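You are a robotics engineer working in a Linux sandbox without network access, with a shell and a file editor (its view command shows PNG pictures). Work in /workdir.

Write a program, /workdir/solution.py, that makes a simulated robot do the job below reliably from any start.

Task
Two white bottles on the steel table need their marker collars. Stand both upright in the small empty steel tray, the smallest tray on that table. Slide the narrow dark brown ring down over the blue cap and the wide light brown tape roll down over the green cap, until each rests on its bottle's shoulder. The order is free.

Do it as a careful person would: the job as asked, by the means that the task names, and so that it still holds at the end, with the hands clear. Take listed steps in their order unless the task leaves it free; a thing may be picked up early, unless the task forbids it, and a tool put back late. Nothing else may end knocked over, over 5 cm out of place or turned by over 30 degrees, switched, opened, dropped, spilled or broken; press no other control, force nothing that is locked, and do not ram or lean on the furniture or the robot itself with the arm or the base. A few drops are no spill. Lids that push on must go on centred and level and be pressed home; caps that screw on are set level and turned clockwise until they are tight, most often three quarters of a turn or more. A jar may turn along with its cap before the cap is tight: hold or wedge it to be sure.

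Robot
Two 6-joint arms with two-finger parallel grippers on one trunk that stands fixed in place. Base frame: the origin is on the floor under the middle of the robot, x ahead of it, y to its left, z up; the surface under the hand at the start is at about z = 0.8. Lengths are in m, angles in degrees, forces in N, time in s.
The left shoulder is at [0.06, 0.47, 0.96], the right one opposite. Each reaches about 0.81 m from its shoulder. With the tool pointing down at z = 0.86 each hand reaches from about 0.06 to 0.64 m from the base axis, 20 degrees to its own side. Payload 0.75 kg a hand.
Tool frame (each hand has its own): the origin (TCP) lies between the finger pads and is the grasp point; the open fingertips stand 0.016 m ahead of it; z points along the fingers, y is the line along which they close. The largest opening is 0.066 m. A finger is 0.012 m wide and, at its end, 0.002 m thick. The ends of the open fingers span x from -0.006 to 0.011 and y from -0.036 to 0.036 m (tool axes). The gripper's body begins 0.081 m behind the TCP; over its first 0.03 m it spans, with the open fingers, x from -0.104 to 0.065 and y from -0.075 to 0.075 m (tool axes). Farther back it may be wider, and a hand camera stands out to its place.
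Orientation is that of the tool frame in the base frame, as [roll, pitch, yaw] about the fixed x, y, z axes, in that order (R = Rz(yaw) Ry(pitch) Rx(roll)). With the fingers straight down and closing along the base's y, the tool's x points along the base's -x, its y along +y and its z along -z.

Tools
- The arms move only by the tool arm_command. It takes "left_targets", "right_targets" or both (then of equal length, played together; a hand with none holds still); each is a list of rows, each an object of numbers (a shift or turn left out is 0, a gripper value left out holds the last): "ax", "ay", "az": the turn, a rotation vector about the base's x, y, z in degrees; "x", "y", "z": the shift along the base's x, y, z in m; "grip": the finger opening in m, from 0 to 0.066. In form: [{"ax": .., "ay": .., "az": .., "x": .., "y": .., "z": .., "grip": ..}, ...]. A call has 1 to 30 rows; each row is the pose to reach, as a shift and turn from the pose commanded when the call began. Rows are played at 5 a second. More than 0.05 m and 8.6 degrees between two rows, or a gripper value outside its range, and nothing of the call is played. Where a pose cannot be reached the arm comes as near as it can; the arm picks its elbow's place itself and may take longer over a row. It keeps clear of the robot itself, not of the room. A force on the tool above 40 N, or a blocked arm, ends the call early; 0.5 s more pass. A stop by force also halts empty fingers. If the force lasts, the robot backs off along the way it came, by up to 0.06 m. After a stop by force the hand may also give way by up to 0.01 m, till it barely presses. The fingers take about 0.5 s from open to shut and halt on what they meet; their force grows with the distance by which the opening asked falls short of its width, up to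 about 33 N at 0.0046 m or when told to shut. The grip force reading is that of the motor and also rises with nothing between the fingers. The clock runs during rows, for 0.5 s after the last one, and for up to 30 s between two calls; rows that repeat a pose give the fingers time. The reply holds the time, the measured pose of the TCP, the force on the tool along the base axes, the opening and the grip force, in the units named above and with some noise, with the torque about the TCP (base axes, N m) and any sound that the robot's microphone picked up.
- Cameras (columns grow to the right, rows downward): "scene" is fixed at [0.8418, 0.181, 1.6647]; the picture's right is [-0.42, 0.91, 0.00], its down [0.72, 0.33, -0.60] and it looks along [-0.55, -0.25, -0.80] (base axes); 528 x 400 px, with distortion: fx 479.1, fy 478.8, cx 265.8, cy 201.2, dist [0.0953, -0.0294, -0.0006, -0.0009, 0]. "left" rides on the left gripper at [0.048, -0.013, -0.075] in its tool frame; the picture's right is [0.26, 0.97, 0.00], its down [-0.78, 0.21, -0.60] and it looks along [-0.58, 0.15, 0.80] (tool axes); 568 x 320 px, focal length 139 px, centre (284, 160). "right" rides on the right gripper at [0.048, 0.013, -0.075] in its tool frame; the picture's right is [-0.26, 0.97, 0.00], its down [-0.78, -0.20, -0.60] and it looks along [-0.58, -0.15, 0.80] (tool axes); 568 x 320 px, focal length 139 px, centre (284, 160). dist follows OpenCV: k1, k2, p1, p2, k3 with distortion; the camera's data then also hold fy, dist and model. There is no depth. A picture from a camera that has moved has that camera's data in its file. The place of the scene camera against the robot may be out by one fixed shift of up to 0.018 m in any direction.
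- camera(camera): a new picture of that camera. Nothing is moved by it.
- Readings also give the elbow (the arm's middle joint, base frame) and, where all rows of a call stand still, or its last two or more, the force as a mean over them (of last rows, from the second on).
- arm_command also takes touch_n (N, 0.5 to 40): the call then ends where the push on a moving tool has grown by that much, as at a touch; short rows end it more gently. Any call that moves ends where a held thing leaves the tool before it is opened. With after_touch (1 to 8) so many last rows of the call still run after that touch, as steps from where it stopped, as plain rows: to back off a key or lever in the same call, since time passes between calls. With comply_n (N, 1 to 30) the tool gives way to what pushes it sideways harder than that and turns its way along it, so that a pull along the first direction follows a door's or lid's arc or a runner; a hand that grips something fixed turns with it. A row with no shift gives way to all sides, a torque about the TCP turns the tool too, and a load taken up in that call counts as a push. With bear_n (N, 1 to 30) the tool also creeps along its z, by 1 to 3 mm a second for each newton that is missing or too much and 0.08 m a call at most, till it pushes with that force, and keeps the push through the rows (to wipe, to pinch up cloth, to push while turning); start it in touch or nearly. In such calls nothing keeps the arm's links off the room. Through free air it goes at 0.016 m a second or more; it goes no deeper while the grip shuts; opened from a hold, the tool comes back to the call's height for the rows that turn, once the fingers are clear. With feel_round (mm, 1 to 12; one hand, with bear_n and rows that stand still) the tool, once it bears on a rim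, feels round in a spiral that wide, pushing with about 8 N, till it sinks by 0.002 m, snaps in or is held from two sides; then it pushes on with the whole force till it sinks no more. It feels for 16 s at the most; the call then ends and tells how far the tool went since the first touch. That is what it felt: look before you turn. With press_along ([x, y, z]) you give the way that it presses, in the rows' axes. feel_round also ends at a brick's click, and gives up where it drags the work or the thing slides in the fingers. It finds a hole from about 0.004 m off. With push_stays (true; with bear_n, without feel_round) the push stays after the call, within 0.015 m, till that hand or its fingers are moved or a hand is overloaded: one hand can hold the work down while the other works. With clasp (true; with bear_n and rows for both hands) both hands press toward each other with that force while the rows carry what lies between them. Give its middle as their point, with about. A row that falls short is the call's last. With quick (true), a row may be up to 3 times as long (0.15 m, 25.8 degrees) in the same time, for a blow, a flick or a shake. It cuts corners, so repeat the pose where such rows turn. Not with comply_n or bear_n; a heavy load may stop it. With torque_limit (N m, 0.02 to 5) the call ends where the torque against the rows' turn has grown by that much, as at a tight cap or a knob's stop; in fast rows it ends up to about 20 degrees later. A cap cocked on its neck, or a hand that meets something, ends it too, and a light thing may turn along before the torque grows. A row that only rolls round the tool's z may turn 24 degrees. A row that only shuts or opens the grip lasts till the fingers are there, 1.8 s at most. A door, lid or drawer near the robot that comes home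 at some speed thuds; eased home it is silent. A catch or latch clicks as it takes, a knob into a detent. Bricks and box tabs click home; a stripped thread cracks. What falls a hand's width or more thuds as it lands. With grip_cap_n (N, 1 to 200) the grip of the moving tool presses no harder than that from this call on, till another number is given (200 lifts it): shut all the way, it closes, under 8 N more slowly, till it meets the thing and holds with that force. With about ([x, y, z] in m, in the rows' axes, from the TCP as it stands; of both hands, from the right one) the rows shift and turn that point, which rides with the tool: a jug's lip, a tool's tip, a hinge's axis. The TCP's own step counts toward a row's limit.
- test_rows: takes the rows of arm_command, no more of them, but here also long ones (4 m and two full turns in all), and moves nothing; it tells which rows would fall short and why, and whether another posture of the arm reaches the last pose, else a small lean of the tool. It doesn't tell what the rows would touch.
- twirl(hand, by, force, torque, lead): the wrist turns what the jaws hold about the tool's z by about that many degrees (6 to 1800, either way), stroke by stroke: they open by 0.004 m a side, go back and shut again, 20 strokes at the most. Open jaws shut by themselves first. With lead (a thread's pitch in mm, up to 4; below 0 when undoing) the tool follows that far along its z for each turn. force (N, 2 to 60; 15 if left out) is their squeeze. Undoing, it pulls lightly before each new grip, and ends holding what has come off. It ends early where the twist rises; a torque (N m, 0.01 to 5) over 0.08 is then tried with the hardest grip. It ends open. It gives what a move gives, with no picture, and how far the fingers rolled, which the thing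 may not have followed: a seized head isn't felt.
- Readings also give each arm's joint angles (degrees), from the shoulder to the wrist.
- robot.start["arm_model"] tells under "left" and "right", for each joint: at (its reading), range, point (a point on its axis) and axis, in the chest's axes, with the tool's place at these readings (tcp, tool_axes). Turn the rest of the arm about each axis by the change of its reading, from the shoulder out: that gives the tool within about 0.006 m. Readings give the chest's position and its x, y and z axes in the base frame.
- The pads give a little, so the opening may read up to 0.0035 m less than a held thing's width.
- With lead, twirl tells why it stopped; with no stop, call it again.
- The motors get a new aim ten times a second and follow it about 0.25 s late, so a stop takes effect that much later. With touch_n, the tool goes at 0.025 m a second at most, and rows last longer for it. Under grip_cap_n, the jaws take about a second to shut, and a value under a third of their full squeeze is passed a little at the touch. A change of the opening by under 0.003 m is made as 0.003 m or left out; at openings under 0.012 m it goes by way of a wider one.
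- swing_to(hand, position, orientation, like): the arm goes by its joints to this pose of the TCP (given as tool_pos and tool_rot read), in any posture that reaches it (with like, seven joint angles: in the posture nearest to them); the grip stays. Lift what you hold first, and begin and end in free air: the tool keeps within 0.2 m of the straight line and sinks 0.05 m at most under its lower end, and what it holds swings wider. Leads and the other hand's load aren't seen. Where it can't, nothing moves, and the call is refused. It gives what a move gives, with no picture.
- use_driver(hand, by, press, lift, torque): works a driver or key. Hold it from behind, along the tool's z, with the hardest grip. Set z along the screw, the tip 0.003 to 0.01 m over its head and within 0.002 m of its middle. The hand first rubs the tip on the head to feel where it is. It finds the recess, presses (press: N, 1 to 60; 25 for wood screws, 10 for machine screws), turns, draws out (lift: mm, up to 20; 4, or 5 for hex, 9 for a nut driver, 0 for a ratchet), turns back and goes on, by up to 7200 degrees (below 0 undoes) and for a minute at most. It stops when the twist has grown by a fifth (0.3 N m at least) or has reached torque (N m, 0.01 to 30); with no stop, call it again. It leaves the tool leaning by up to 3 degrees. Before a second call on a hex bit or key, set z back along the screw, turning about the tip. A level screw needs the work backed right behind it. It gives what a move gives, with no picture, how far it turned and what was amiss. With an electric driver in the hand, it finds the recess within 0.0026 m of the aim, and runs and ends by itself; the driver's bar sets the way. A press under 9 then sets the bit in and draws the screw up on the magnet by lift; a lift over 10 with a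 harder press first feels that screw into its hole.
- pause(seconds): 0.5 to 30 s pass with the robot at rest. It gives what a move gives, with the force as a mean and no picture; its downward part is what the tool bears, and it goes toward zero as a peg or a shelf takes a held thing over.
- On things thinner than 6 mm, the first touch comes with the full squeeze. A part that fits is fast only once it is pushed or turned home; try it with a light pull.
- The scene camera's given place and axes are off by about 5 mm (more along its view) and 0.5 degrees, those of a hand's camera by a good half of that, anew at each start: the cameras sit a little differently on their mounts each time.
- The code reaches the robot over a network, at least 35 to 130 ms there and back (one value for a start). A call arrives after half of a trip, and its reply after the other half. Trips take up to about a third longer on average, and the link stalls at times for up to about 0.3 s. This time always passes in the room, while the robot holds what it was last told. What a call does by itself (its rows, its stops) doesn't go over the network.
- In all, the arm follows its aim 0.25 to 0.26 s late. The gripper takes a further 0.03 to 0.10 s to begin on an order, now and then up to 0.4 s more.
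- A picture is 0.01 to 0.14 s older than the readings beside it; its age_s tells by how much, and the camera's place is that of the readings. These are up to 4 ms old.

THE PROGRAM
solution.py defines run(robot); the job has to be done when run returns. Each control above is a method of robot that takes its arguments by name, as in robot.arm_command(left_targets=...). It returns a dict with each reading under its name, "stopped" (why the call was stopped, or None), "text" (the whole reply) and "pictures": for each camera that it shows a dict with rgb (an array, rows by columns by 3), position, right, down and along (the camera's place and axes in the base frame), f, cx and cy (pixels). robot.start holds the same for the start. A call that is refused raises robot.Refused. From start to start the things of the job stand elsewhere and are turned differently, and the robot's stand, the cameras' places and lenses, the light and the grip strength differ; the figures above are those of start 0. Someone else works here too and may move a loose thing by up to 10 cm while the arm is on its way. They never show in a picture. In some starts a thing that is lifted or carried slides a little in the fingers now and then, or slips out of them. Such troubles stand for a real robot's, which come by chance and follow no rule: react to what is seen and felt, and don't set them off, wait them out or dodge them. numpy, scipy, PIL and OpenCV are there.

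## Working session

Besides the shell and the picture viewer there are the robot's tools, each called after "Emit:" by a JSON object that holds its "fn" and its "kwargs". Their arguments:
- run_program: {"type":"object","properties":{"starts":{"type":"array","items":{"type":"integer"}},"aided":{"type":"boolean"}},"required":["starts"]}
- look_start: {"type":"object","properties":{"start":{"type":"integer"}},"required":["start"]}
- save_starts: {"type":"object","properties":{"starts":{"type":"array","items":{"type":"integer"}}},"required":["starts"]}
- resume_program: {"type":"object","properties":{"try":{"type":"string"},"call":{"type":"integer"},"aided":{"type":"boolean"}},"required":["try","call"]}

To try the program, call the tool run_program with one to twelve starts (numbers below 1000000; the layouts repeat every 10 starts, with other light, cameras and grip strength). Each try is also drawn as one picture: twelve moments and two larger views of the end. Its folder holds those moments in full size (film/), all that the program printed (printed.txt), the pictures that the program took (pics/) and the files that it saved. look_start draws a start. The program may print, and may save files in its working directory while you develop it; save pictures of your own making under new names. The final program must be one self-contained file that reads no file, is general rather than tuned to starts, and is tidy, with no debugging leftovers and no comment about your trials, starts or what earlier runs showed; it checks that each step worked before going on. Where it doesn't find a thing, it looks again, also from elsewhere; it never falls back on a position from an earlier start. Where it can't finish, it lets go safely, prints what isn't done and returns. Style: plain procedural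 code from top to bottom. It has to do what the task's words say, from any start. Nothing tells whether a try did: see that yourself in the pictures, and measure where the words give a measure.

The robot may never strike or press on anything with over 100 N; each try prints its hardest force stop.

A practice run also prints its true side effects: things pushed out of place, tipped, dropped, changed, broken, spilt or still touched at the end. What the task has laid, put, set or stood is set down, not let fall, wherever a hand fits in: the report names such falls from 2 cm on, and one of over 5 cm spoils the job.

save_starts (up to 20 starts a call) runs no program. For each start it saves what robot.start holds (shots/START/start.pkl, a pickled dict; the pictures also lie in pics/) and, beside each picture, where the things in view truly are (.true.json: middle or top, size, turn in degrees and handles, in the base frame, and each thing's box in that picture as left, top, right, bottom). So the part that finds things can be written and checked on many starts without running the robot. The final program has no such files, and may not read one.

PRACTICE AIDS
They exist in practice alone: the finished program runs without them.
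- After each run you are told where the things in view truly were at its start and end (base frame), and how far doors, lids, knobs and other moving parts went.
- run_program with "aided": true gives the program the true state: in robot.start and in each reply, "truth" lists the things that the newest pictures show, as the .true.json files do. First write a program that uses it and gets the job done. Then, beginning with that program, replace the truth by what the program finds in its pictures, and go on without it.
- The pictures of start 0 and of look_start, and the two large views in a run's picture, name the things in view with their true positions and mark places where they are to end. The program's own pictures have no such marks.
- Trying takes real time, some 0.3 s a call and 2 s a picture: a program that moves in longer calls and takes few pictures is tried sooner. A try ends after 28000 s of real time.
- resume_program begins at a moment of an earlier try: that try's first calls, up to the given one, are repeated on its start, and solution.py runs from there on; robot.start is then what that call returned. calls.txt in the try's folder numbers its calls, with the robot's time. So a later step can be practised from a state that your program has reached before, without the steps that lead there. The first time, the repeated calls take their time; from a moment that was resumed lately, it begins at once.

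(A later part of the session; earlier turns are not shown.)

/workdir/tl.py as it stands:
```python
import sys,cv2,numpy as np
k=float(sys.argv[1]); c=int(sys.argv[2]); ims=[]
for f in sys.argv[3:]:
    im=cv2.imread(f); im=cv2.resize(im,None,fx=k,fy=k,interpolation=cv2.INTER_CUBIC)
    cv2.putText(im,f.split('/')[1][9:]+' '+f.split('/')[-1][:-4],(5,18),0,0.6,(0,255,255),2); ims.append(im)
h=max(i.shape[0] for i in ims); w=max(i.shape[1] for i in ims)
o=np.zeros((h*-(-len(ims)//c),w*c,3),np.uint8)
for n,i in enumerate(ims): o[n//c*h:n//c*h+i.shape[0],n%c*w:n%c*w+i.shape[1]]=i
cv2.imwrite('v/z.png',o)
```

Emit:
{"fn": "run_program", "kwargs": {"starts": [52010,52121,52232,52343,52454,52565,52676,52787,52898,52909,53012,53121]}}

```text
start 52010: the program ran to its end; ended at 134 s after 112 calls; force stops 0; side effects: none; picture: runs/051_start52010/film.png
truly, at the start (base frame, m): saline bottle middle [0.438, 0.214, 0.895], turned -86.0 degrees; steel tray top [0.5, -0.003, 0.804], turned -90.0 degrees; nearly spent tape roll middle [0.312, 0.203, 0.824], turned -70.0 degrees; peptone bottle middle [0.565, -0.229, 0.885], turned -85.0 degrees; spare tape roll middle [0.281, -0.219, 0.824], turned 37.0 degrees; steel freezing tray middle [0.5, -0.003, 0.821], turned -90.0 degrees
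truly, at the end (base frame, m): saline bottle middle [0.461, 0.068, 0.899], turned -97.0 degrees; steel tray top [0.5, -0.003, 0.804], turned -90.0 degrees; nearly spent tape roll middle [0.46, 0.069, 0.967], turned -33.0 degrees; peptone bottle middle [0.467, -0.078, 0.889], turned -69.0 degrees; spare tape roll middle [0.466, -0.078, 0.954], turned 11.0 degrees
truly, parts that move: third carton left flap turns from 90 (shut) to 0 (open) degrees: -0 at the start, -0 to -0 on the way, -0 at the end; third carton front flap turns from 90 (shut) to 0 (open) degrees: 0 at the start, 0 to 0 on the way, 0 at the end
The wide tape roll: it is no longer where it was.
Both bottles stand in the tray with their collars on.

start 52121: the program ran to its end; ended at 150 s after 120 calls; force stops 0; side effects: none; picture: runs/051_start52121/film.png
truly, at the start (base frame, m): saline bottle middle [0.414, 0.379, 0.895], turned -87.0 degrees; steel tray top [0.536, 0.136, 0.804], turned 100.0 degrees; nearly spent tape roll middle [0.253, 0.389, 0.824], turned 84.0 degrees; peptone bottle middle [0.39, -0.173, 0.885], turned -79.0 degrees; spare tape roll middle [0.269, 0.083, 0.824], turned 100.0 degrees
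truly, at the end (base frame, m): saline bottle middle [0.486, 0.193, 0.899], turned -106.0 degrees; nearly spent tape roll middle [0.485, 0.195, 0.967], turned 121.0 degrees; peptone bottle middle [0.509, 0.057, 0.889], turned -36.0 degrees; spare tape roll middle [0.509, 0.057, 0.954], turned -168.0 degrees
truly, parts that move: third carton left flap turns from 90 (shut) to 0 (open) degrees: -0 at the start, -0 to -0 on the way, -0 at the end
Both bottles stand in the tray with their collars on.

start 52232: the program ran to its end; ended at 152 s after 119 calls; force stops 0; side effects: none; picture: runs/051_start52232/film.png
truly, at the start (base frame, m): saline bottle middle [0.526, 0.084, 0.895], turned -88.0 degrees; steel tray top [0.611, -0.17, 0.804], turned -91.0 degrees; nearly spent tape roll middle [0.302, -0.12, 0.824], turned -158.0 degrees; peptone bottle middle [0.492, -0.535, 0.885], turned 68.0 degrees; spare tape roll middle [0.317, -0.446, 0.824], turned -74.0 degrees
truly, at the end (base frame, m): saline bottle middle [0.577, -0.102, 0.899], turned -132.0 degrees; steel tray top [0.611, -0.17, 0.804], turned -91.0 degrees; nearly spent tape roll middle [0.575, -0.103, 0.967], turned 133.0 degrees; peptone bottle middle [0.578, -0.23, 0.889], turned 104.0 degrees; spare tape roll middle [0.578, -0.23, 0.954], turned -84.0 degrees
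truly, parts that move: third carton front flap turns from 90 (shut) to 0 (open) degrees: 0 at the start, 0 to 0 on the way, 0 at the end; third carton lid turns from 90 (shut) to 0 (open) degrees: -0 at the start, -0 to -0 on the way, -0 at the end; third carton left flap turns from 90 (shut) to 0 (open) degrees: -0 at the start, -0 to -0 on the way, -0 at the end
Both bottles stand in the tray with their collars on.

start 52343: the program ran to its end; ended at 208 s after 154 calls; force stops 0; side effects: none; picture: runs/051_start52343/film.png
truly, at the start (base frame, m): saline bottle middle [0.314, 0.367, 0.895], turned 6.0 degrees; steel tray top [0.528, 0.05, 0.804], turned 79.0 degrees; nearly spent tape roll middle [0.275, 0.165, 0.824], turned -49.0 degrees; peptone bottle middle [0.465, -0.266, 0.885], turned -12.0 degrees; spare tape roll middle [0.262, -0.059, 0.824], turned 9.0 degrees; steel freezing tray middle [0.528, 0.05, 0.821], turned 79.0 degrees
truly, at the end (base frame, m): saline bottle middle [0.51, 0.141, 0.899], turned 25.0 degrees; steel tray top [0.528, 0.05, 0.804], turned 79.0 degrees; nearly spent tape roll middle [0.511, 0.142, 0.967], turned 12.0 degrees; peptone bottle middle [0.476, -0.006, 0.889], turned 21.0 degrees; spare tape roll middle [0.477, -0.005, 0.954], turned -55.0 degrees; steel cup middle [0.607, 0.461, 0.851], turned 5.0 degrees
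truly, parts that move: third carton left flap turns from 90 (shut) to 0 (open) degrees: -0 at the start, -0 to -0 on the way, -0 at the end; third carton front flap turns from 90 (shut) to 0 (open) degrees: 0 at the start, 0 to 0 on the way, 0 at the end
The wide tape roll: it could not be lined up with the cap.
The wide tape roll: it slipped out of the fingers.
Both bottles stand in the tray with their collars on.

start 52454: the program ran to its end; ended at 117 s after 98 calls; force stops 0; side effects: none; picture: runs/051_start52454/film.png
truly, at the start (base frame, m): saline bottle middle [0.371, 0.382, 0.895], turned -111.0 degrees; steel tray top [0.527, 0.072, 0.804], turned 98.0 degrees; nearly spent tape roll middle [0.255, 0.164, 0.824], turned -10.0 degrees; peptone bottle middle [0.476, -0.256, 0.885], turned -148.0 degrees; spare tape roll middle [0.271, -0.064, 0.824], turned -80.0 degrees; steel freezing tray middle [0.527, 0.072, 0.821], turned 98.0 degrees
truly, at the end (base frame, m): saline bottle middle [0.476, 0.134, 0.899], turned -134.0 degrees; steel tray top [0.527, 0.072, 0.804], turned 98.0 degrees; nearly spent tape roll middle [0.477, 0.135, 0.967], turned 41.0 degrees; peptone bottle middle [0.5, 0.003, 0.889], turned -111.0 degrees; spare tape roll middle [0.5, 0.002, 0.954], turned -129.0 degrees
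truly, parts that move: third carton left flap turns from 90 (shut) to 0 (open) degrees: -0 at the start, -0 to -0 on the way, -0 at the end
Both bottles stand in the tray with their collars on.

start 52565: the program ran to its end; ended at 132 s after 112 calls; force stops 0; side effects: none; picture: runs/051_start52565/film.png
truly, at the start (base frame, m): saline bottle middle [0.294, 0.22, 0.895], turned 80.0 degrees; steel tray top [0.5, -0.071, 0.804], turned -90.0 degrees; nearly spent tape roll middle [0.284, 0.043, 0.824], turned 105.0 degrees; peptone bottle middle [0.416, -0.315, 0.885], turned 111.0 degrees; spare tape roll middle [0.269, -0.213, 0.824], turned 102.0 degrees; steel freezing tray middle [0.5, -0.071, 0.821], turned -90.0 degrees
truly, at the end (base frame, m): saline bottle middle [0.463, -0.002, 0.899], turned 108.0 degrees; steel tray top [0.5, -0.071, 0.804], turned -90.0 degrees; nearly spent tape roll middle [0.462, 0.001, 0.967], turned 151.0 degrees; peptone bottle middle [0.464, -0.142, 0.889], turned 123.0 degrees; spare tape roll middle [0.465, -0.142, 0.954], turned 70.0 degrees
truly, parts that move: third carton left flap turns from 90 (shut) to 0 (open) degrees: -0 at the start, -0 to -0 on the way, -0 at the end; third carton front flap turns from 90 (shut) to 0 (open) degrees: 0 at the start, 0 to 0 on the way, 0 at the end
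The wide tape roll: it is no longer where it was.
Both bottles stand in the tray with their collars on.

start 52676: the program ran to its end; ended at 118 s after 98 calls; force stops 0; side effects: none; picture: runs/051_start52676/film.png
truly, at the start (base frame, m): saline bottle middle [0.307, 0.205, 0.895], turned 38.0 degrees; steel tray top [0.532, -0.065, 0.804], turned 80.0 degrees; nearly spent tape roll middle [0.262, 0.041, 0.824], turned 47.0 degrees; peptone bottle middle [0.474, -0.326, 0.885], turned 166.0 degrees; spare tape roll middle [0.275, -0.29, 0.824], turned 142.0 degrees; steel freezing tray middle [0.532, -0.065, 0.821], turned 80.0 degrees
truly, at the end (base frame, m): saline bottle middle [0.504, 0.003, 0.899], turned 84.0 degrees; steel tray top [0.532, -0.065, 0.804], turned 80.0 degrees; nearly spent tape roll middle [0.505, 0.004, 0.967], turned 100.0 degrees; peptone bottle middle [0.484, -0.121, 0.889], turned -174.0 degrees; spare tape roll middle [0.484, -0.121, 0.954], turned 112.0 degrees; third carton front flap middle [0.521, -0.59, 0.802], turned to 0.0 degrees (shut 90.0, open 0.0)
truly, parts that move: third carton front flap turns from 90 (shut) to 0 (open) degrees: 0 at the start, 0 to 0 on the way, 0 at the end; third carton left flap turns from 90 (shut) to 0 (open) degrees: -0 at the start, -0 to -0 on the way, -0 at the end; third carton lid turns from 90 (shut) to 0 (open) degrees: -0 at the start, -0 to -0 on the way, -0 at the end
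Both bottles stand in the tray with their collars on.

start 52787: the program ran to its end; ended at 113 s after 100 calls; force stops 0; side effects: none; picture: runs/051_start52787/film.png
truly, at the start (base frame, m): saline bottle middle [0.457, 0.167, 0.895], turned 147.0 degrees; steel tray top [0.5, -0.126, 0.804], turned -90.0 degrees; nearly spent tape roll middle [0.271, -0.058, 0.824], turned 63.0 degrees; peptone bottle middle [0.458, -0.486, 0.885], turned -10.0 degrees; spare tape roll middle [0.268, -0.225, 0.824], turned 113.0 degrees; steel freezing tray middle [0.5, -0.126, 0.821], turned -90.0 degrees; steel cup middle [0.607, 0.216, 0.851], turned 5.0 degrees
truly, at the end (base frame, m): saline bottle middle [0.479, -0.052, 0.899], turned 102.0 degrees; steel tray top [0.5, -0.126, 0.804], turned -90.0 degrees; nearly spent tape roll middle [0.478, -0.055, 0.967], turned 89.0 degrees; peptone bottle middle [0.468, -0.193, 0.889], turned 23.0 degrees; spare tape roll middle [0.468, -0.194, 0.954], turned 99.0 degrees
truly, parts that move: third carton front flap turns from 90 (shut) to 0 (open) degrees: 0 at the start, 0 to 0 on the way, 0 at the end; third carton left flap turns from 90 (shut) to 0 (open) degrees: -0 at the start, -0 to -0 on the way, -0 at the end; third carton lid turns from 90 (shut) to 0 (open) degrees: -0 at the start, -0 to -0 on the way, -0 at the end
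Both bottles stand in the tray with their collars on.

start 52898: the program ran to its end; ended at 132 s after 112 calls; force stops 0; side effects: none; picture: runs/051_start52898/film.png
truly, at the start (base frame, m): saline bottle middle [0.381, 0.052, 0.895], turned 102.0 degrees; steel tray top [0.506, -0.175, 0.804], turned -93.0 degrees; nearly spent tape roll middle [0.263, -0.079, 0.824], turned 102.0 degrees; peptone bottle middle [0.373, -0.474, 0.885], turned 147.0 degrees; spare tape roll middle [0.3, -0.27, 0.824], turned -90.0 degrees; steel freezing tray middle [0.506, -0.175, 0.821], turned -93.0 degrees
truly, at the end (base frame, m): saline bottle middle [0.478, -0.105, 0.899], turned 84.0 degrees; steel tray top [0.506, -0.175, 0.804], turned -93.0 degrees; nearly spent tape roll middle [0.476, -0.105, 0.967], turned 123.0 degrees; peptone bottle middle [0.47, -0.249, 0.889], turned 174.0 degrees; spare tape roll middle [0.471, -0.249, 0.954], turned -86.0 degrees
truly, parts that move: third carton front flap turns from 90 (shut) to 0 (open) degrees: 0 at the start, 0 to 0 on the way, 0 at the end; third carton left flap turns from 90 (shut) to 0 (open) degrees: -0 at the start, -0 to -0 on the way, -0 at the end
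The narrow ring: it is no longer where it was.
Both bottles stand in the tray with their collars on.

start 52909: the program ran to its end; ended at 121 s after 98 calls; force stops 0; side effects: none; picture: runs/051_start52909/film.png
truly, at the start (base frame, m): saline bottle middle [0.358, 0.407, 0.895], turned 65.0 degrees; steel tray top [0.506, 0.059, 0.804], turned 87.0 degrees; nearly spent tape roll middle [0.251, 0.236, 0.824], turned 22.0 degrees; peptone bottle middle [0.535, -0.238, 0.885], turned -64.0 degrees; spare tape roll middle [0.278, -0.027, 0.824], turned 58.0 degrees; steel freezing tray middle [0.506, 0.059, 0.821], turned 87.0 degrees
truly, at the end (base frame, m): saline bottle middle [0.476, 0.124, 0.899], turned 51.0 degrees; steel tray top [0.506, 0.059, 0.804], turned 87.0 degrees; nearly spent tape roll middle [0.476, 0.125, 0.967], turned 65.0 degrees; peptone bottle middle [0.464, 0.002, 0.889], turned -42.0 degrees; spare tape roll middle [0.465, 0.0, 0.954], turned 7.0 degrees
truly, parts that move: third carton left flap turns from 90 (shut) to 0 (open) degrees: -0 at the start, -0 to -0 on the way, -0 at the end
Both bottles stand in the tray with their collars on.

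start 53012: the program ran to its end; ended at 174 s after 141 calls; force stops 0; side effects: none; picture: runs/051_start53012/film.png
truly, at the start (base frame, m): saline bottle middle [0.526, 0.084, 0.895], turned -88.0 degrees; steel tray top [0.611, -0.17, 0.804], turned -91.0 degrees; nearly spent tape roll middle [0.302, -0.12, 0.824], turned -158.0 degrees; peptone bottle middle [0.492, -0.535, 0.885], turned 68.0 degrees; spare tape roll middle [0.317, -0.446, 0.824], turned -74.0 degrees
truly, at the end (base frame, m): saline bottle middle [0.579, -0.102, 0.899], turned -130.0 degrees; steel tray top [0.611, -0.17, 0.804], turned -91.0 degrees; nearly spent tape roll middle [0.577, -0.103, 0.967], turned 134.0 degrees; peptone bottle middle [0.582, -0.24, 0.889], turned 99.0 degrees; spare tape roll middle [0.583, -0.241, 0.954], turned -82.0 degrees
truly, parts that move: third carton front flap turns from 90 (shut) to 0 (open) degrees: 0 at the start, 0 to 0 on the way, 0 at the end; third carton lid turns from 90 (shut) to 0 (open) degrees: -0 at the start, -0 to -0 on the way, -0 at the end; third carton left flap turns from 90 (shut) to 0 (open) degrees: -0 at the start, -0 to -0 on the way, -0 at the end
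The bottle with the blue cap: it slipped out of the fingers.
Both bottles stand in the tray with their collars on.

start 53121: the program ran to its end; ended at 139 s after 122 calls; force stops 0; side effects: none; picture: runs/051_start53121/film.png
truly, at the start (base frame, m): saline bottle middle [0.414, 0.379, 0.895], turned -87.0 degrees; steel tray top [0.536, 0.136, 0.804], turned 100.0 degrees; nearly spent tape roll middle [0.253, 0.389, 0.824], turned 84.0 degrees; peptone bottle middle [0.39, -0.173, 0.885], turned -79.0 degrees; spare tape roll middle [0.269, 0.083, 0.824], turned 100.0 degrees; steel freezing tray middle [0.536, 0.136, 0.821], turned 100.0 degrees
truly, at the end (base frame, m): saline bottle middle [0.489, 0.202, 0.899], turned -104.0 degrees; steel tray top [0.536, 0.136, 0.804], turned 100.0 degrees; nearly spent tape roll middle [0.489, 0.203, 0.967], turned 121.0 degrees; peptone bottle middle [0.509, 0.063, 0.889], turned -37.0 degrees; spare tape roll middle [0.508, 0.064, 0.954], turned -168.0 degrees
truly, parts that move: third carton left flap turns from 90 (shut) to 0 (open) degrees: -0 at the start, -0 to -0 on the way, -0 at the end
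Both bottles stand in the tray with their collars on.
```

View /workdir/runs/051_start52343/film.png

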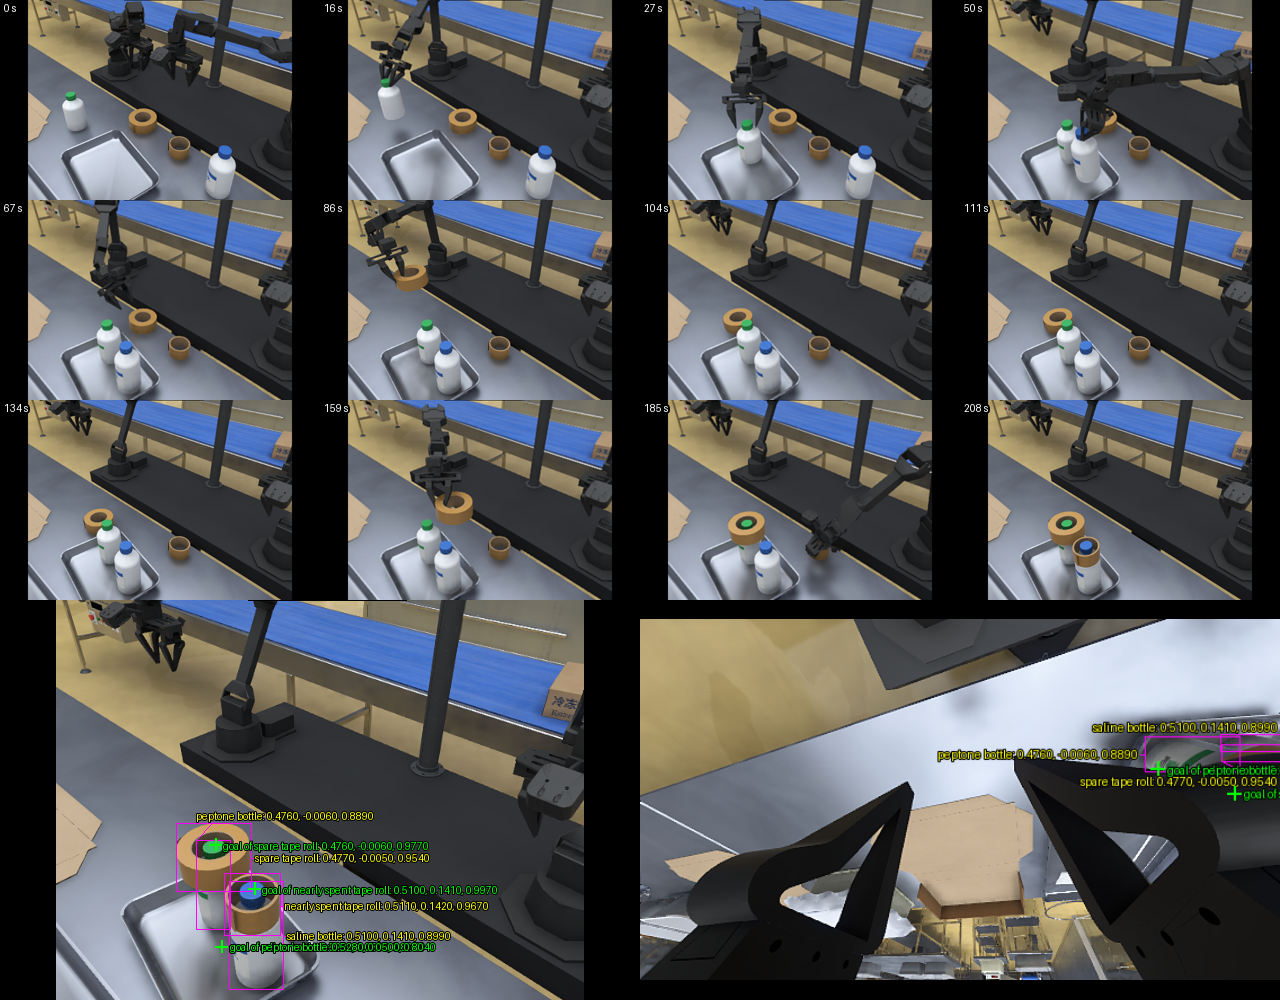

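```bash
cd /workdir && cat runs/051_start52343/calls.txt | cut -c1-150 | sed -n 48,135p; ls runs/051_start52343/pics | grep png | tr '\n' ' '; python - <<'E'
import glob,cv2,numpy as np,os
ds=sorted(glob.glob('runs/050_*')+glob.glob('runs/051_*'))
ims=[]
for d in ds:
    f=sorted(glob.glob(d+'/film/*.png'))[-1]
    im=cv2.imread(f); im=cv2.resize(im,(330,250),interpolation=cv2.INTER_AREA)
    cv2.putText(im,d.split('start')[1],(4,16),0,0.55,(0,255,255),2); ims.append(im)
cv2.imwrite('v/ends_050_051.png',np.vstack([np.hstack(ims[i:i+6]) for i in range(0,24,6)]))
E
```

```text
48 60.7 s camera
49 65.4 s arm_command
50 67.0 s arm_command
51 67.2 s camera
52 68.7 s arm_command
53 68.8 s camera
54 70.3 s arm_command
55 70.4 s camera
56 71.5 s arm_command
57 74.9 s arm_command
58 75.0 s camera
59 77.4 s arm_command
60 77.5 s camera
61 78.8 s arm_command
62 78.9 s camera
63 80.2 s arm_command
64 80.3 s camera
65 81.6 s arm_command
66 81.7 s camera
67 82.9 s arm_command
68 86.1 s arm_command
69 86.2 s camera
70 86.5 s camera
71 91.6 s arm_command
72 93.0 s arm_command
73 93.2 s camera
74 95.4 s arm_command
75 97.2 s arm_command
76 97.4 s camera
77 98.7 s arm_command
78 100.3 s arm_command
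79 104.0 s arm_command
80 104.1 s camera
81 104.5 s camera
82 108.1 s arm_command
83 108.2 s camera
84 110.5 s arm_command
85 110.6 s camera
86 116.9 s arm_command
87 118.8 s arm_command
88 118.9 s camera
89 120.4 s arm_command
90 120.5 s camera
91 122.0 s arm_command
92 122.2 s camera
93 123.8 s arm_command
94 125.8 s arm_command
95 126.8 s arm_command
96 128.3 s arm_command
97 129.7 s arm_command
98 133.6 s arm_command
99 133.7 s camera
100 134.1 s camera
101 137.5 s arm_command
102 137.6 s camera
103 139.7 s arm_command
104 139.8 s camera
105 146.3 s arm_command
106 148.0 s arm_command
107 148.1 s camera
108 149.6 s arm_command
109 149.8 s camera
110 151.3 s arm_command
111 151.4 s camera
112 152.5 s arm_command
113 155.5 s arm_command
114 155.7 s camera
115 158.9 s arm_command
116 159.1 s camera
117 161.5 s arm_command
118 162.9 s arm_command
119 163.1 s camera
120 164.9 s arm_command
121 165.0 s camera
122 166.7 s arm_command
123 166.8 s camera
124 169.2 s arm_command
125 171.3 s arm_command
126 171.4 s camera
127 172.7 s arm_command
128 175.5 s arm_command
129 175.6 s camera
130 180.2 s arm_command
131 182.0 s arm_command
132 182.2 s camera
133 183.7 s arm_command
134 183.8 s camera
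135 185.3 s arm_command
000_left.png 000_right.png 000_scene.png 002_left.png 005_right.png 006_scene.png 009_right.png 012_right.png 014_right.png 017_right.png 021_right.png 022_scene.png 025_right.png 029_right.png 033_scene.png 035_left.png 037_left.png 040_left.png 043_left.png 046_left.png 047_scene.png 050_left.png 054_left.png 057_scene.png 061_right.png 063_right.png 065_right.png 069_right.png 071_right.png 073_right.png 076_right.png 078_right.png 082_right.png 083_scene.png 087_right.png 091_right.png 096_scene.png 097_scene.png 099_right.png 102_scene.png 106_right.png 108_right.png 110_right.png 119_scene.png 120_scene.png 122_right.png 124_scene.png 128_right.png 130_right.png 132_right.png 135_right.png 138_right.png 141_right.png 143_right.png 145_right.png 149_right.png 152_scene.png 155_left.png 157_left.png 160_left.png 163_left.png 165_left.png 169_left.png 171_left.png 173_left.png 176_left.png 180_scene.png 
```

```bash
cd /workdir && P=runs/051_start52343/pics && python tl.py 1.2 2 $P/065_right.png $P/069_right.png $P/071_right.png $P/078_right.png $P/135_right.png $P/138_right.png
```

```text
(no output)
```

View /workdir/v/ends_050_051.png

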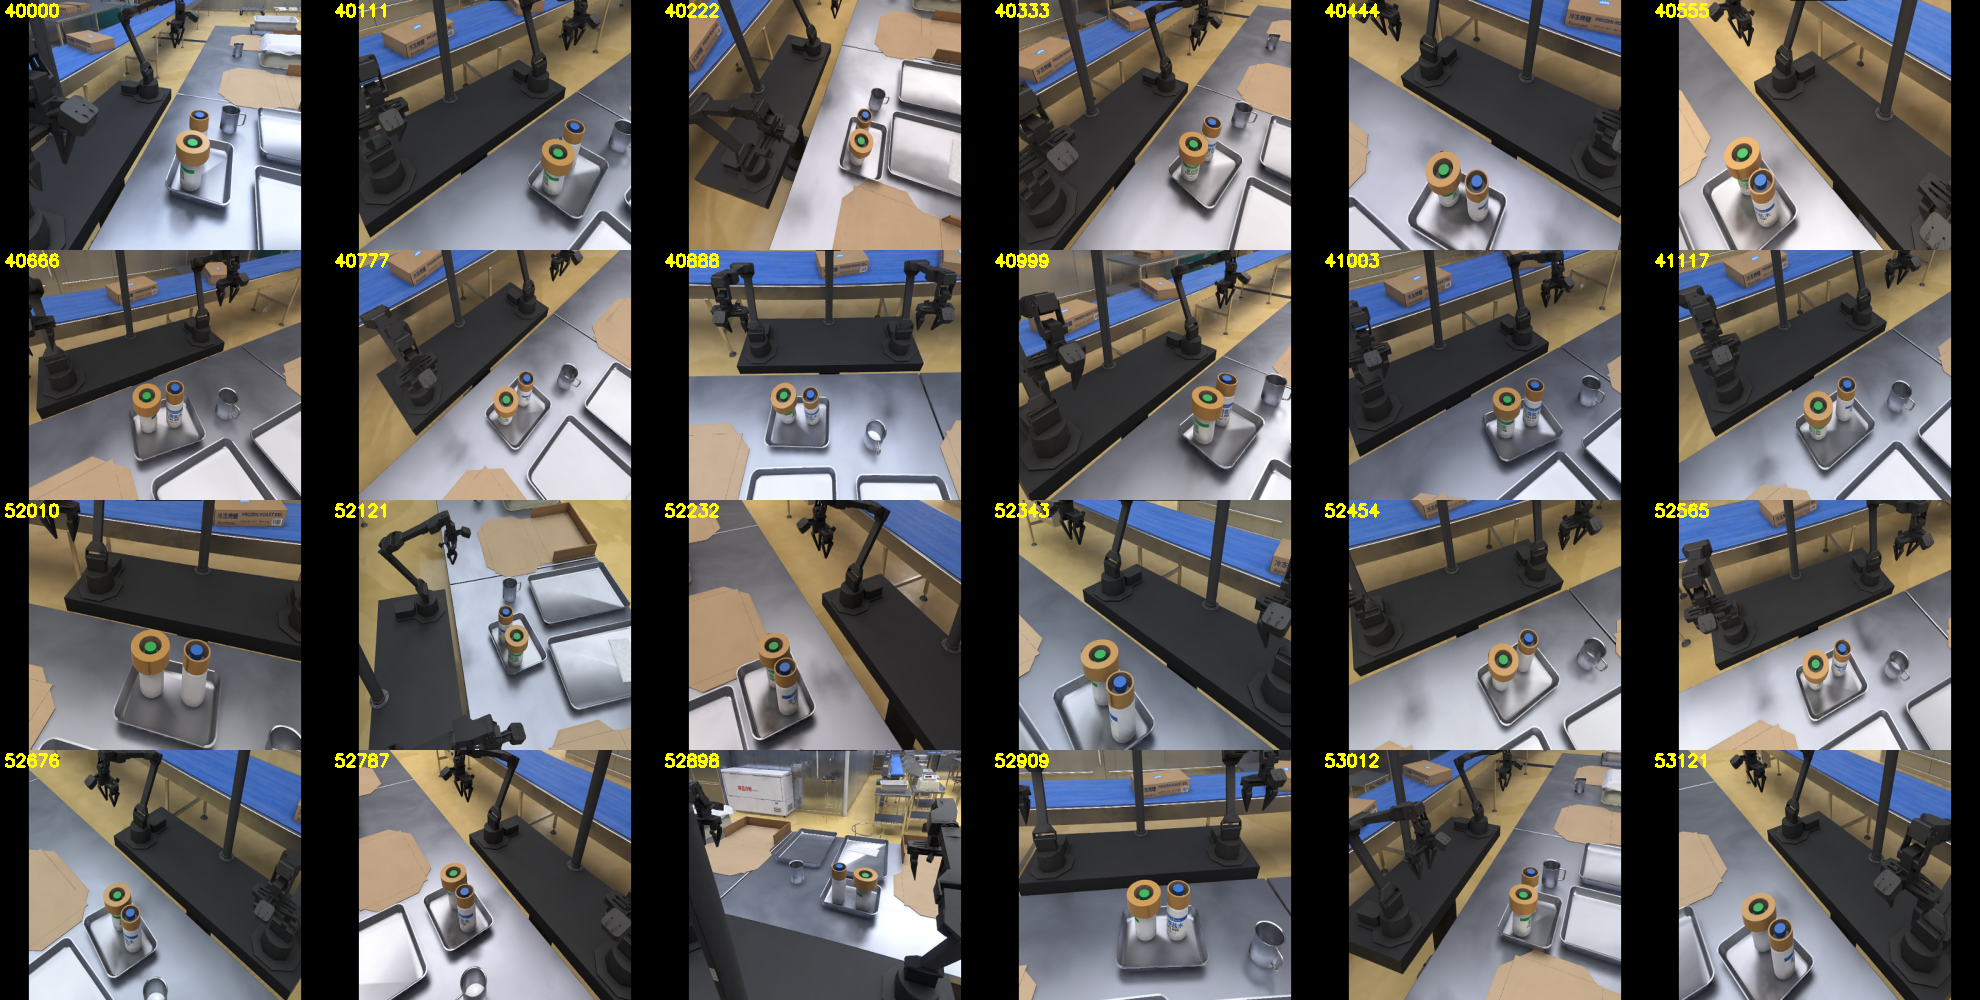

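View /workdir/v/z.png

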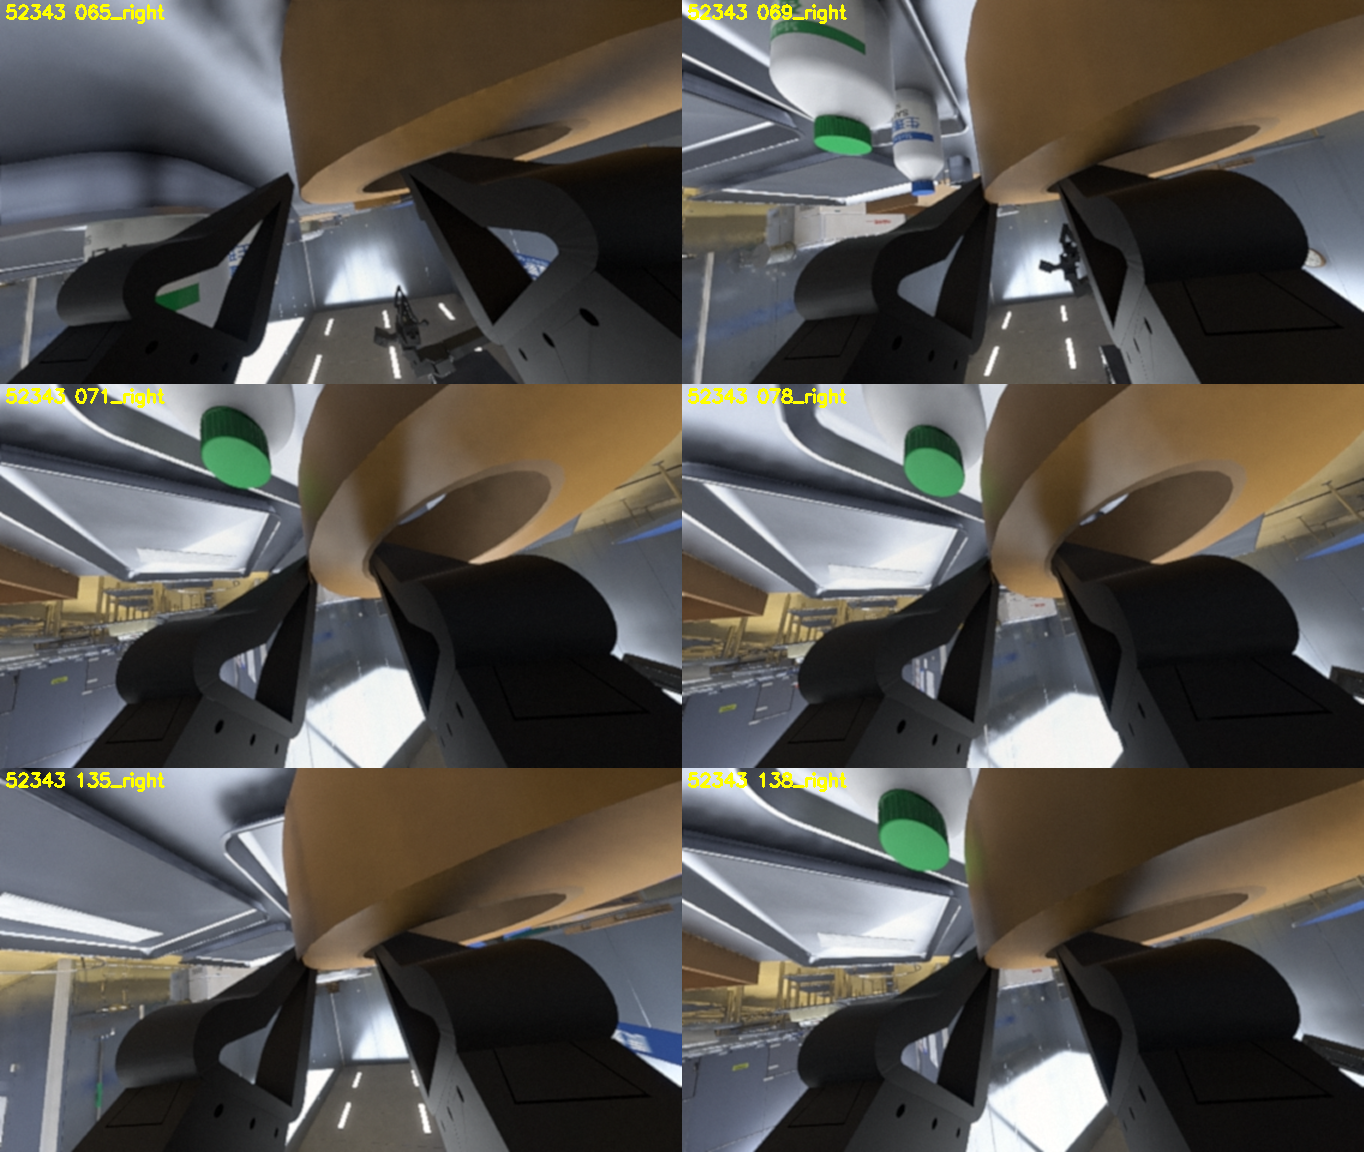

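Emit:
{"fn": "run_program", "kwargs": {"starts": [610370,611481,612592,613603,614714,615825,616936,617047,618158,619269,620376,621484]}}

```text
start 610370: the program ran to its end; ended at 111 s after 98 calls; force stops 0; side effects: none; picture: runs/052_start610370/film.png
truly, at the start (base frame, m): saline bottle middle [0.438, 0.214, 0.895], turned -86.0 degrees; steel tray top [0.5, -0.003, 0.804], turned -90.0 degrees; nearly spent tape roll middle [0.312, 0.203, 0.824], turned -70.0 degrees; peptone bottle middle [0.565, -0.229, 0.885], turned -85.0 degrees; spare tape roll middle [0.281, -0.219, 0.824], turned 37.0 degrees; steel freezing tray middle [0.5, -0.003, 0.821], turned -90.0 degrees
truly, at the end (base frame, m): saline bottle middle [0.467, 0.067, 0.899], turned -96.0 degrees; steel tray top [0.5, -0.003, 0.804], turned -90.0 degrees; nearly spent tape roll middle [0.468, 0.068, 0.967], turned -29.0 degrees; peptone bottle middle [0.463, -0.072, 0.889], turned -67.0 degrees; spare tape roll middle [0.463, -0.071, 0.954], turned 1.0 degrees
truly, parts that move: third carton left flap turns from 90 (shut) to 0 (open) degrees: -0 at the start, -0 to -0 on the way, -0 at the end
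Both bottles stand in the tray with their collars on.

start 611481: the program ran to its end; ended at 143 s after 120 calls; force stops 0; side effects: none; picture: runs/052_start611481/film.png
truly, at the start (base frame, m): saline bottle middle [0.414, 0.379, 0.895], turned -87.0 degrees; steel tray top [0.536, 0.136, 0.804], turned 100.0 degrees; nearly spent tape roll middle [0.253, 0.389, 0.824], turned 84.0 degrees; peptone bottle middle [0.39, -0.173, 0.885], turned -79.0 degrees; spare tape roll middle [0.269, 0.083, 0.824], turned 100.0 degrees; steel cup middle [0.607, 0.484, 0.851], turned 5.0 degrees; steel freezing tray middle [0.536, 0.136, 0.821], turned 100.0 degrees
truly, at the end (base frame, m): saline bottle middle [0.488, 0.196, 0.899], turned -105.0 degrees; steel tray top [0.536, 0.136, 0.804], turned 100.0 degrees; nearly spent tape roll middle [0.488, 0.197, 0.967], turned 121.0 degrees; peptone bottle middle [0.514, 0.058, 0.889], turned -33.0 degrees; spare tape roll middle [0.514, 0.06, 0.954], turned -169.0 degrees
truly, parts that move: third carton left flap turns from 90 (shut) to 0 (open) degrees: -0 at the start, -0 to -0 on the way, -0 at the end
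Both bottles stand in the tray with their collars on.

start 612592: the program ran to its end; ended at 148 s after 119 calls; force stops 0; side effects: none; picture: runs/052_start612592/film.png
truly, at the start (base frame, m): saline bottle middle [0.526, 0.084, 0.895], turned -88.0 degrees; steel tray top [0.611, -0.17, 0.804], turned -91.0 degrees; nearly spent tape roll middle [0.302, -0.12, 0.824], turned -158.0 degrees; peptone bottle middle [0.492, -0.535, 0.885], turned 68.0 degrees; spare tape roll middle [0.317, -0.446, 0.824], turned -74.0 degrees
truly, at the end (base frame, m): saline bottle middle [0.578, -0.101, 0.899], turned -131.0 degrees; steel tray top [0.611, -0.17, 0.804], turned -91.0 degrees; nearly spent tape roll middle [0.578, -0.103, 0.967], turned 136.0 degrees; peptone bottle middle [0.578, -0.234, 0.889], turned 101.0 degrees; spare tape roll middle [0.578, -0.234, 0.954], turned -85.0 degrees
truly, parts that move: third carton front flap turns from 90 (shut) to 0 (open) degrees: 0 at the start, 0 to 0 on the way, 0 at the end; third carton lid turns from 90 (shut) to 0 (open) degrees: -0 at the start, -0 to -0 on the way, -0 at the end; third carton left flap turns from 90 (shut) to 0 (open) degrees: -0 at the start, -0 to -0 on the way, -0 at the end
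Both bottles stand in the tray with their collars on.

start 613603: the program ran to its end; ended at 149 s after 117 calls; force stops 0; side effects: none; picture: runs/052_start613603/film.png
truly, at the start (base frame, m): saline bottle middle [0.314, 0.367, 0.895], turned 6.0 degrees; steel tray top [0.528, 0.05, 0.804], turned 79.0 degrees; nearly spent tape roll middle [0.275, 0.165, 0.824], turned -49.0 degrees; peptone bottle middle [0.465, -0.266, 0.885], turned -12.0 degrees; spare tape roll middle [0.262, -0.059, 0.824], turned 9.0 degrees; steel freezing tray middle [0.528, 0.05, 0.821], turned 79.0 degrees
truly, at the end (base frame, m): saline bottle middle [0.497, 0.125, 0.899], turned -38.0 degrees; steel tray top [0.528, 0.05, 0.804], turned 79.0 degrees; nearly spent tape roll middle [0.497, 0.127, 0.967], turned 9.0 degrees; peptone bottle middle [0.473, -0.018, 0.889], turned 23.0 degrees; spare tape roll middle [0.475, -0.017, 0.954], turned -48.0 degrees; steel cup middle [0.607, 0.461, 0.851], turned 5.0 degrees
truly, parts that move: third carton left flap turns from 90 (shut) to 0 (open) degrees: -0 at the start, -0 to -0 on the way, -0 at the end; third carton front flap turns from 90 (shut) to 0 (open) degrees: 0 at the start, 0 to 0 on the way, 0 at the end
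The wide tape roll: it slipped out of the fingers.
Both bottles stand in the tray with their collars on.

start 614714: the program ran to its end; ended at 357 s after 255 calls; force stops 0; side effects: none; picture: runs/052_start614714/film.png
truly, at the start (base frame, m): saline bottle middle [0.371, 0.382, 0.895], turned -111.0 degrees; steel tray top [0.527, 0.072, 0.804], turned 98.0 degrees; nearly spent tape roll middle [0.255, 0.164, 0.824], turned -10.0 degrees; peptone bottle middle [0.476, -0.256, 0.885], turned -148.0 degrees; spare tape roll middle [0.271, -0.064, 0.824], turned -80.0 degrees; steel freezing tray middle [0.527, 0.072, 0.821], turned 98.0 degrees
truly, at the end (base frame, m): saline bottle middle [0.475, 0.133, 0.899], turned -135.0 degrees; steel tray top [0.527, 0.072, 0.804], turned 98.0 degrees; nearly spent tape roll middle [0.476, 0.133, 0.967], turned 45.0 degrees; peptone bottle middle [0.5, -0.009, 0.889], turned -160.0 degrees; spare tape roll middle [0.499, -0.01, 0.954], turned -137.0 degrees
truly, parts that move: third carton left flap turns from 90 (shut) to 0 (open) degrees: -0 at the start, -0 to -0 on the way, -0 at the end
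The wide tape roll: it slipped out of the fingers.
The wide tape roll: it slipped out of the fingers.
The wide tape roll: it could not be lined up with the cap.
The wide tape roll: it could not be lined up with the cap.
The wide tape roll: it could not be lined up with the cap.
Both bottles stand in the tray with their collars on.

start 615825: the program ran to its end; ended at 138 s after 118 calls; force stops 0; side effects: none; picture: runs/052_start615825/film.png
truly, at the start (base frame, m): saline bottle middle [0.294, 0.22, 0.895], turned 80.0 degrees; steel tray top [0.5, -0.071, 0.804], turned -90.0 degrees; nearly spent tape roll middle [0.284, 0.043, 0.824], turned 105.0 degrees; peptone bottle middle [0.416, -0.315, 0.885], turned 111.0 degrees; spare tape roll middle [0.269, -0.213, 0.824], turned 102.0 degrees; steel freezing tray middle [0.5, -0.071, 0.821], turned -90.0 degrees
truly, at the end (base frame, m): saline bottle middle [0.458, -0.012, 0.899], turned 49.0 degrees; steel tray top [0.5, -0.071, 0.804], turned -90.0 degrees; nearly spent tape roll middle [0.458, -0.011, 0.967], turned 156.0 degrees; peptone bottle middle [0.468, -0.14, 0.889], turned 126.0 degrees; spare tape roll middle [0.469, -0.14, 0.954], turned 59.0 degrees
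truly, parts that move: third carton left flap turns from 90 (shut) to 0 (open) degrees: -0 at the start, -0 to -0 on the way, -0 at the end; third carton front flap turns from 90 (shut) to 0 (open) degrees: 0 at the start, 0 to 0 on the way, 0 at the end
The bottle with the green cap: it slipped out of the fingers.
Both bottles stand in the tray with their collars on.

start 616936: the program ran to its end; ended at 121 s after 98 calls; force stops 0; side effects: none; picture: runs/052_start616936/film.png
truly, at the start (base frame, m): saline bottle middle [0.307, 0.205, 0.895], turned 38.0 degrees; steel tray top [0.532, -0.065, 0.804], turned 80.0 degrees; nearly spent tape roll middle [0.262, 0.041, 0.824], turned 47.0 degrees; peptone bottle middle [0.474, -0.326, 0.885], turned 166.0 degrees; spare tape roll middle [0.275, -0.29, 0.824], turned 142.0 degrees; steel freezing tray middle [0.532, -0.065, 0.821], turned 80.0 degrees
truly, at the end (base frame, m): saline bottle middle [0.513, -0.003, 0.899], turned 55.0 degrees; steel tray top [0.532, -0.065, 0.804], turned 80.0 degrees; nearly spent tape roll middle [0.514, -0.002, 0.967], turned 115.0 degrees; peptone bottle middle [0.485, -0.129, 0.889], turned -173.0 degrees; spare tape roll middle [0.486, -0.129, 0.954], turned 112.0 degrees; third carton front flap middle [0.521, -0.59, 0.802], turned to 0.0 degrees (shut 90.0, open 0.0)
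truly, parts that move: third carton front flap turns from 90 (shut) to 0 (open) degrees: 0 at the start, 0 to 0 on the way, 0 at the end; third carton left flap turns from 90 (shut) to 0 (open) degrees: -0 at the start, -0 to -0 on the way, -0 at the end; third carton lid turns from 90 (shut) to 0 (open) degrees: -0 at the start, -0 to -0 on the way, -0 at the end
Both bottles stand in the tray with their collars on.

start 617047: the program ran to its end; ended at 110 s after 98 calls; force stops 0; side effects: none; picture: runs/052_start617047/film.png
truly, at the start (base frame, m): saline bottle middle [0.457, 0.167, 0.895], turned 147.0 degrees; steel tray top [0.5, -0.126, 0.804], turned -90.0 degrees; nearly spent tape roll middle [0.271, -0.058, 0.824], turned 63.0 degrees; peptone bottle middle [0.458, -0.486, 0.885], turned -10.0 degrees; spare tape roll middle [0.268, -0.225, 0.824], turned 113.0 degrees; steel freezing tray middle [0.5, -0.126, 0.821], turned -90.0 degrees; steel cup middle [0.607, 0.216, 0.851], turned 5.0 degrees
truly, at the end (base frame, m): saline bottle middle [0.461, -0.047, 0.899], turned 161.0 degrees; steel tray top [0.5, -0.126, 0.804], turned -90.0 degrees; nearly spent tape roll middle [0.46, -0.047, 0.967], turned 85.0 degrees; peptone bottle middle [0.464, -0.19, 0.889], turned 26.0 degrees; spare tape roll middle [0.466, -0.191, 0.954], turned 99.0 degrees
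truly, parts that move: third carton front flap turns from 90 (shut) to 0 (open) degrees: 0 at the start, 0 to 0 on the way, 0 at the end; third carton left flap turns from 90 (shut) to 0 (open) degrees: -0 at the start, -0 to -0 on the way, -0 at the end; third carton lid turns from 90 (shut) to 0 (open) degrees: -0 at the start, -0 to -0 on the way, -0 at the end
Both bottles stand in the tray with their collars on.

start 618158: the program ran to its end; ended at 111 s after 98 calls; force stops 0; side effects: none; picture: runs/052_start618158/film.png
truly, at the start (base frame, m): saline bottle middle [0.381, 0.052, 0.895], turned 102.0 degrees; steel tray top [0.506, -0.175, 0.804], turned -93.0 degrees; nearly spent tape roll middle [0.263, -0.079, 0.824], turned 102.0 degrees; peptone bottle middle [0.373, -0.474, 0.885], turned 147.0 degrees; spare tape roll middle [0.3, -0.27, 0.824], turned -90.0 degrees; steel cup middle [0.607, 0.211, 0.851], turned 5.0 degrees; steel freezing tray middle [0.506, -0.175, 0.821], turned -93.0 degrees
truly, at the end (base frame, m): saline bottle middle [0.475, -0.104, 0.899], turned 85.0 degrees; steel tray top [0.506, -0.175, 0.804], turned -93.0 degrees; nearly spent tape roll middle [0.475, -0.106, 0.967], turned 119.0 degrees; peptone bottle middle [0.464, -0.242, 0.889], turned 176.0 degrees; spare tape roll middle [0.464, -0.242, 0.954], turned -72.0 degrees
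truly, parts that move: third carton front flap turns from 90 (shut) to 0 (open) degrees: 0 at the start, 0 to 0 on the way, 0 at the end; third carton left flap turns from 90 (shut) to 0 (open) degrees: -0 at the start, -0 to -0 on the way, -0 at the end
Both bottles stand in the tray with their collars on.

start 619269: the program ran to its end; ended at 115 s after 98 calls; force stops 0; side effects: none; picture: runs/052_start619269/film.png
truly, at the start (base frame, m): saline bottle middle [0.358, 0.407, 0.895], turned 65.0 degrees; steel tray top [0.506, 0.059, 0.804], turned 87.0 degrees; nearly spent tape roll middle [0.251, 0.236, 0.824], turned 22.0 degrees; peptone bottle middle [0.535, -0.238, 0.885], turned -64.0 degrees; spare tape roll middle [0.278, -0.027, 0.824], turned 58.0 degrees; steel freezing tray middle [0.506, 0.059, 0.821], turned 87.0 degrees
truly, at the end (base frame, m): saline bottle middle [0.47, 0.129, 0.899], turned 38.0 degrees; steel tray top [0.506, 0.059, 0.804], turned 87.0 degrees; nearly spent tape roll middle [0.471, 0.13, 0.967], turned 64.0 degrees; peptone bottle middle [0.466, 0.0, 0.889], turned -44.0 degrees; spare tape roll middle [0.465, 0.0, 0.954], turned 7.0 degrees
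truly, parts that move: third carton left flap turns from 90 (shut) to 0 (open) degrees: -0 at the start, -0 to -0 on the way, -0 at the end
Both bottles stand in the tray with their collars on.

start 620376: the program ran to its end; ended at 126 s after 98 calls; force stops 0; side effects: none; picture: runs/052_start620376/film.png
truly, at the start (base frame, m): saline bottle middle [0.307, 0.205, 0.895], turned 38.0 degrees; steel tray top [0.532, -0.065, 0.804], turned 80.0 degrees; nearly spent tape roll middle [0.262, 0.041, 0.824], turned 47.0 degrees; peptone bottle middle [0.474, -0.326, 0.885], turned 166.0 degrees; spare tape roll middle [0.275, -0.29, 0.824], turned 142.0 degrees; steel freezing tray middle [0.532, -0.065, 0.821], turned 80.0 degrees
truly, at the end (base frame, m): saline bottle middle [0.501, 0.008, 0.899], turned -6.0 degrees; steel tray top [0.532, -0.065, 0.804], turned 80.0 degrees; nearly spent tape roll middle [0.5, 0.01, 0.967], turned 103.0 degrees; peptone bottle middle [0.486, -0.122, 0.889], turned -176.0 degrees; spare tape roll middle [0.487, -0.122, 0.954], turned 111.0 degrees; third carton front flap middle [0.521, -0.59, 0.802], turned to 0.0 degrees (shut 90.0, open 0.0)
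truly, parts that move: third carton front flap turns from 90 (shut) to 0 (open) degrees: 0 at the start, 0 to 0 on the way, 0 at the end; third carton left flap turns from 90 (shut) to 0 (open) degrees: -0 at the start, -0 to -0 on the way, -0 at the end; third carton lid turns from 90 (shut) to 0 (open) degrees: -0 at the start, -0 to -0 on the way, -0 at the end
Both bottles stand in the tray with their collars on.

start 621484: the program ran to its end; ended at 140 s after 116 calls; force stops 0; side effects: none; picture: runs/052_start621484/film.png
truly, at the start (base frame, m): saline bottle middle [0.371, 0.382, 0.895], turned -111.0 degrees; steel tray top [0.527, 0.072, 0.804], turned 98.0 degrees; nearly spent tape roll middle [0.255, 0.164, 0.824], turned -10.0 degrees; peptone bottle middle [0.476, -0.256, 0.885], turned -148.0 degrees; spare tape roll middle [0.271, -0.064, 0.824], turned -80.0 degrees; steel freezing tray middle [0.527, 0.072, 0.821], turned 98.0 degrees
truly, at the end (base frame, m): saline bottle middle [0.481, 0.137, 0.899], turned -134.0 degrees; steel tray top [0.527, 0.072, 0.804], turned 98.0 degrees; nearly spent tape roll middle [0.481, 0.139, 0.967], turned 39.0 degrees; peptone bottle middle [0.496, 0.007, 0.889], turned -92.0 degrees; spare tape roll middle [0.496, 0.006, 0.954], turned -128.0 degrees
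truly, parts that move: third carton left flap turns from 90 (shut) to 0 (open) degrees: -0 at the start, -0 to -0 on the way, -0 at the end
The narrow ring: it is no longer where it was.
Both bottles stand in the tray with their collars on.
```

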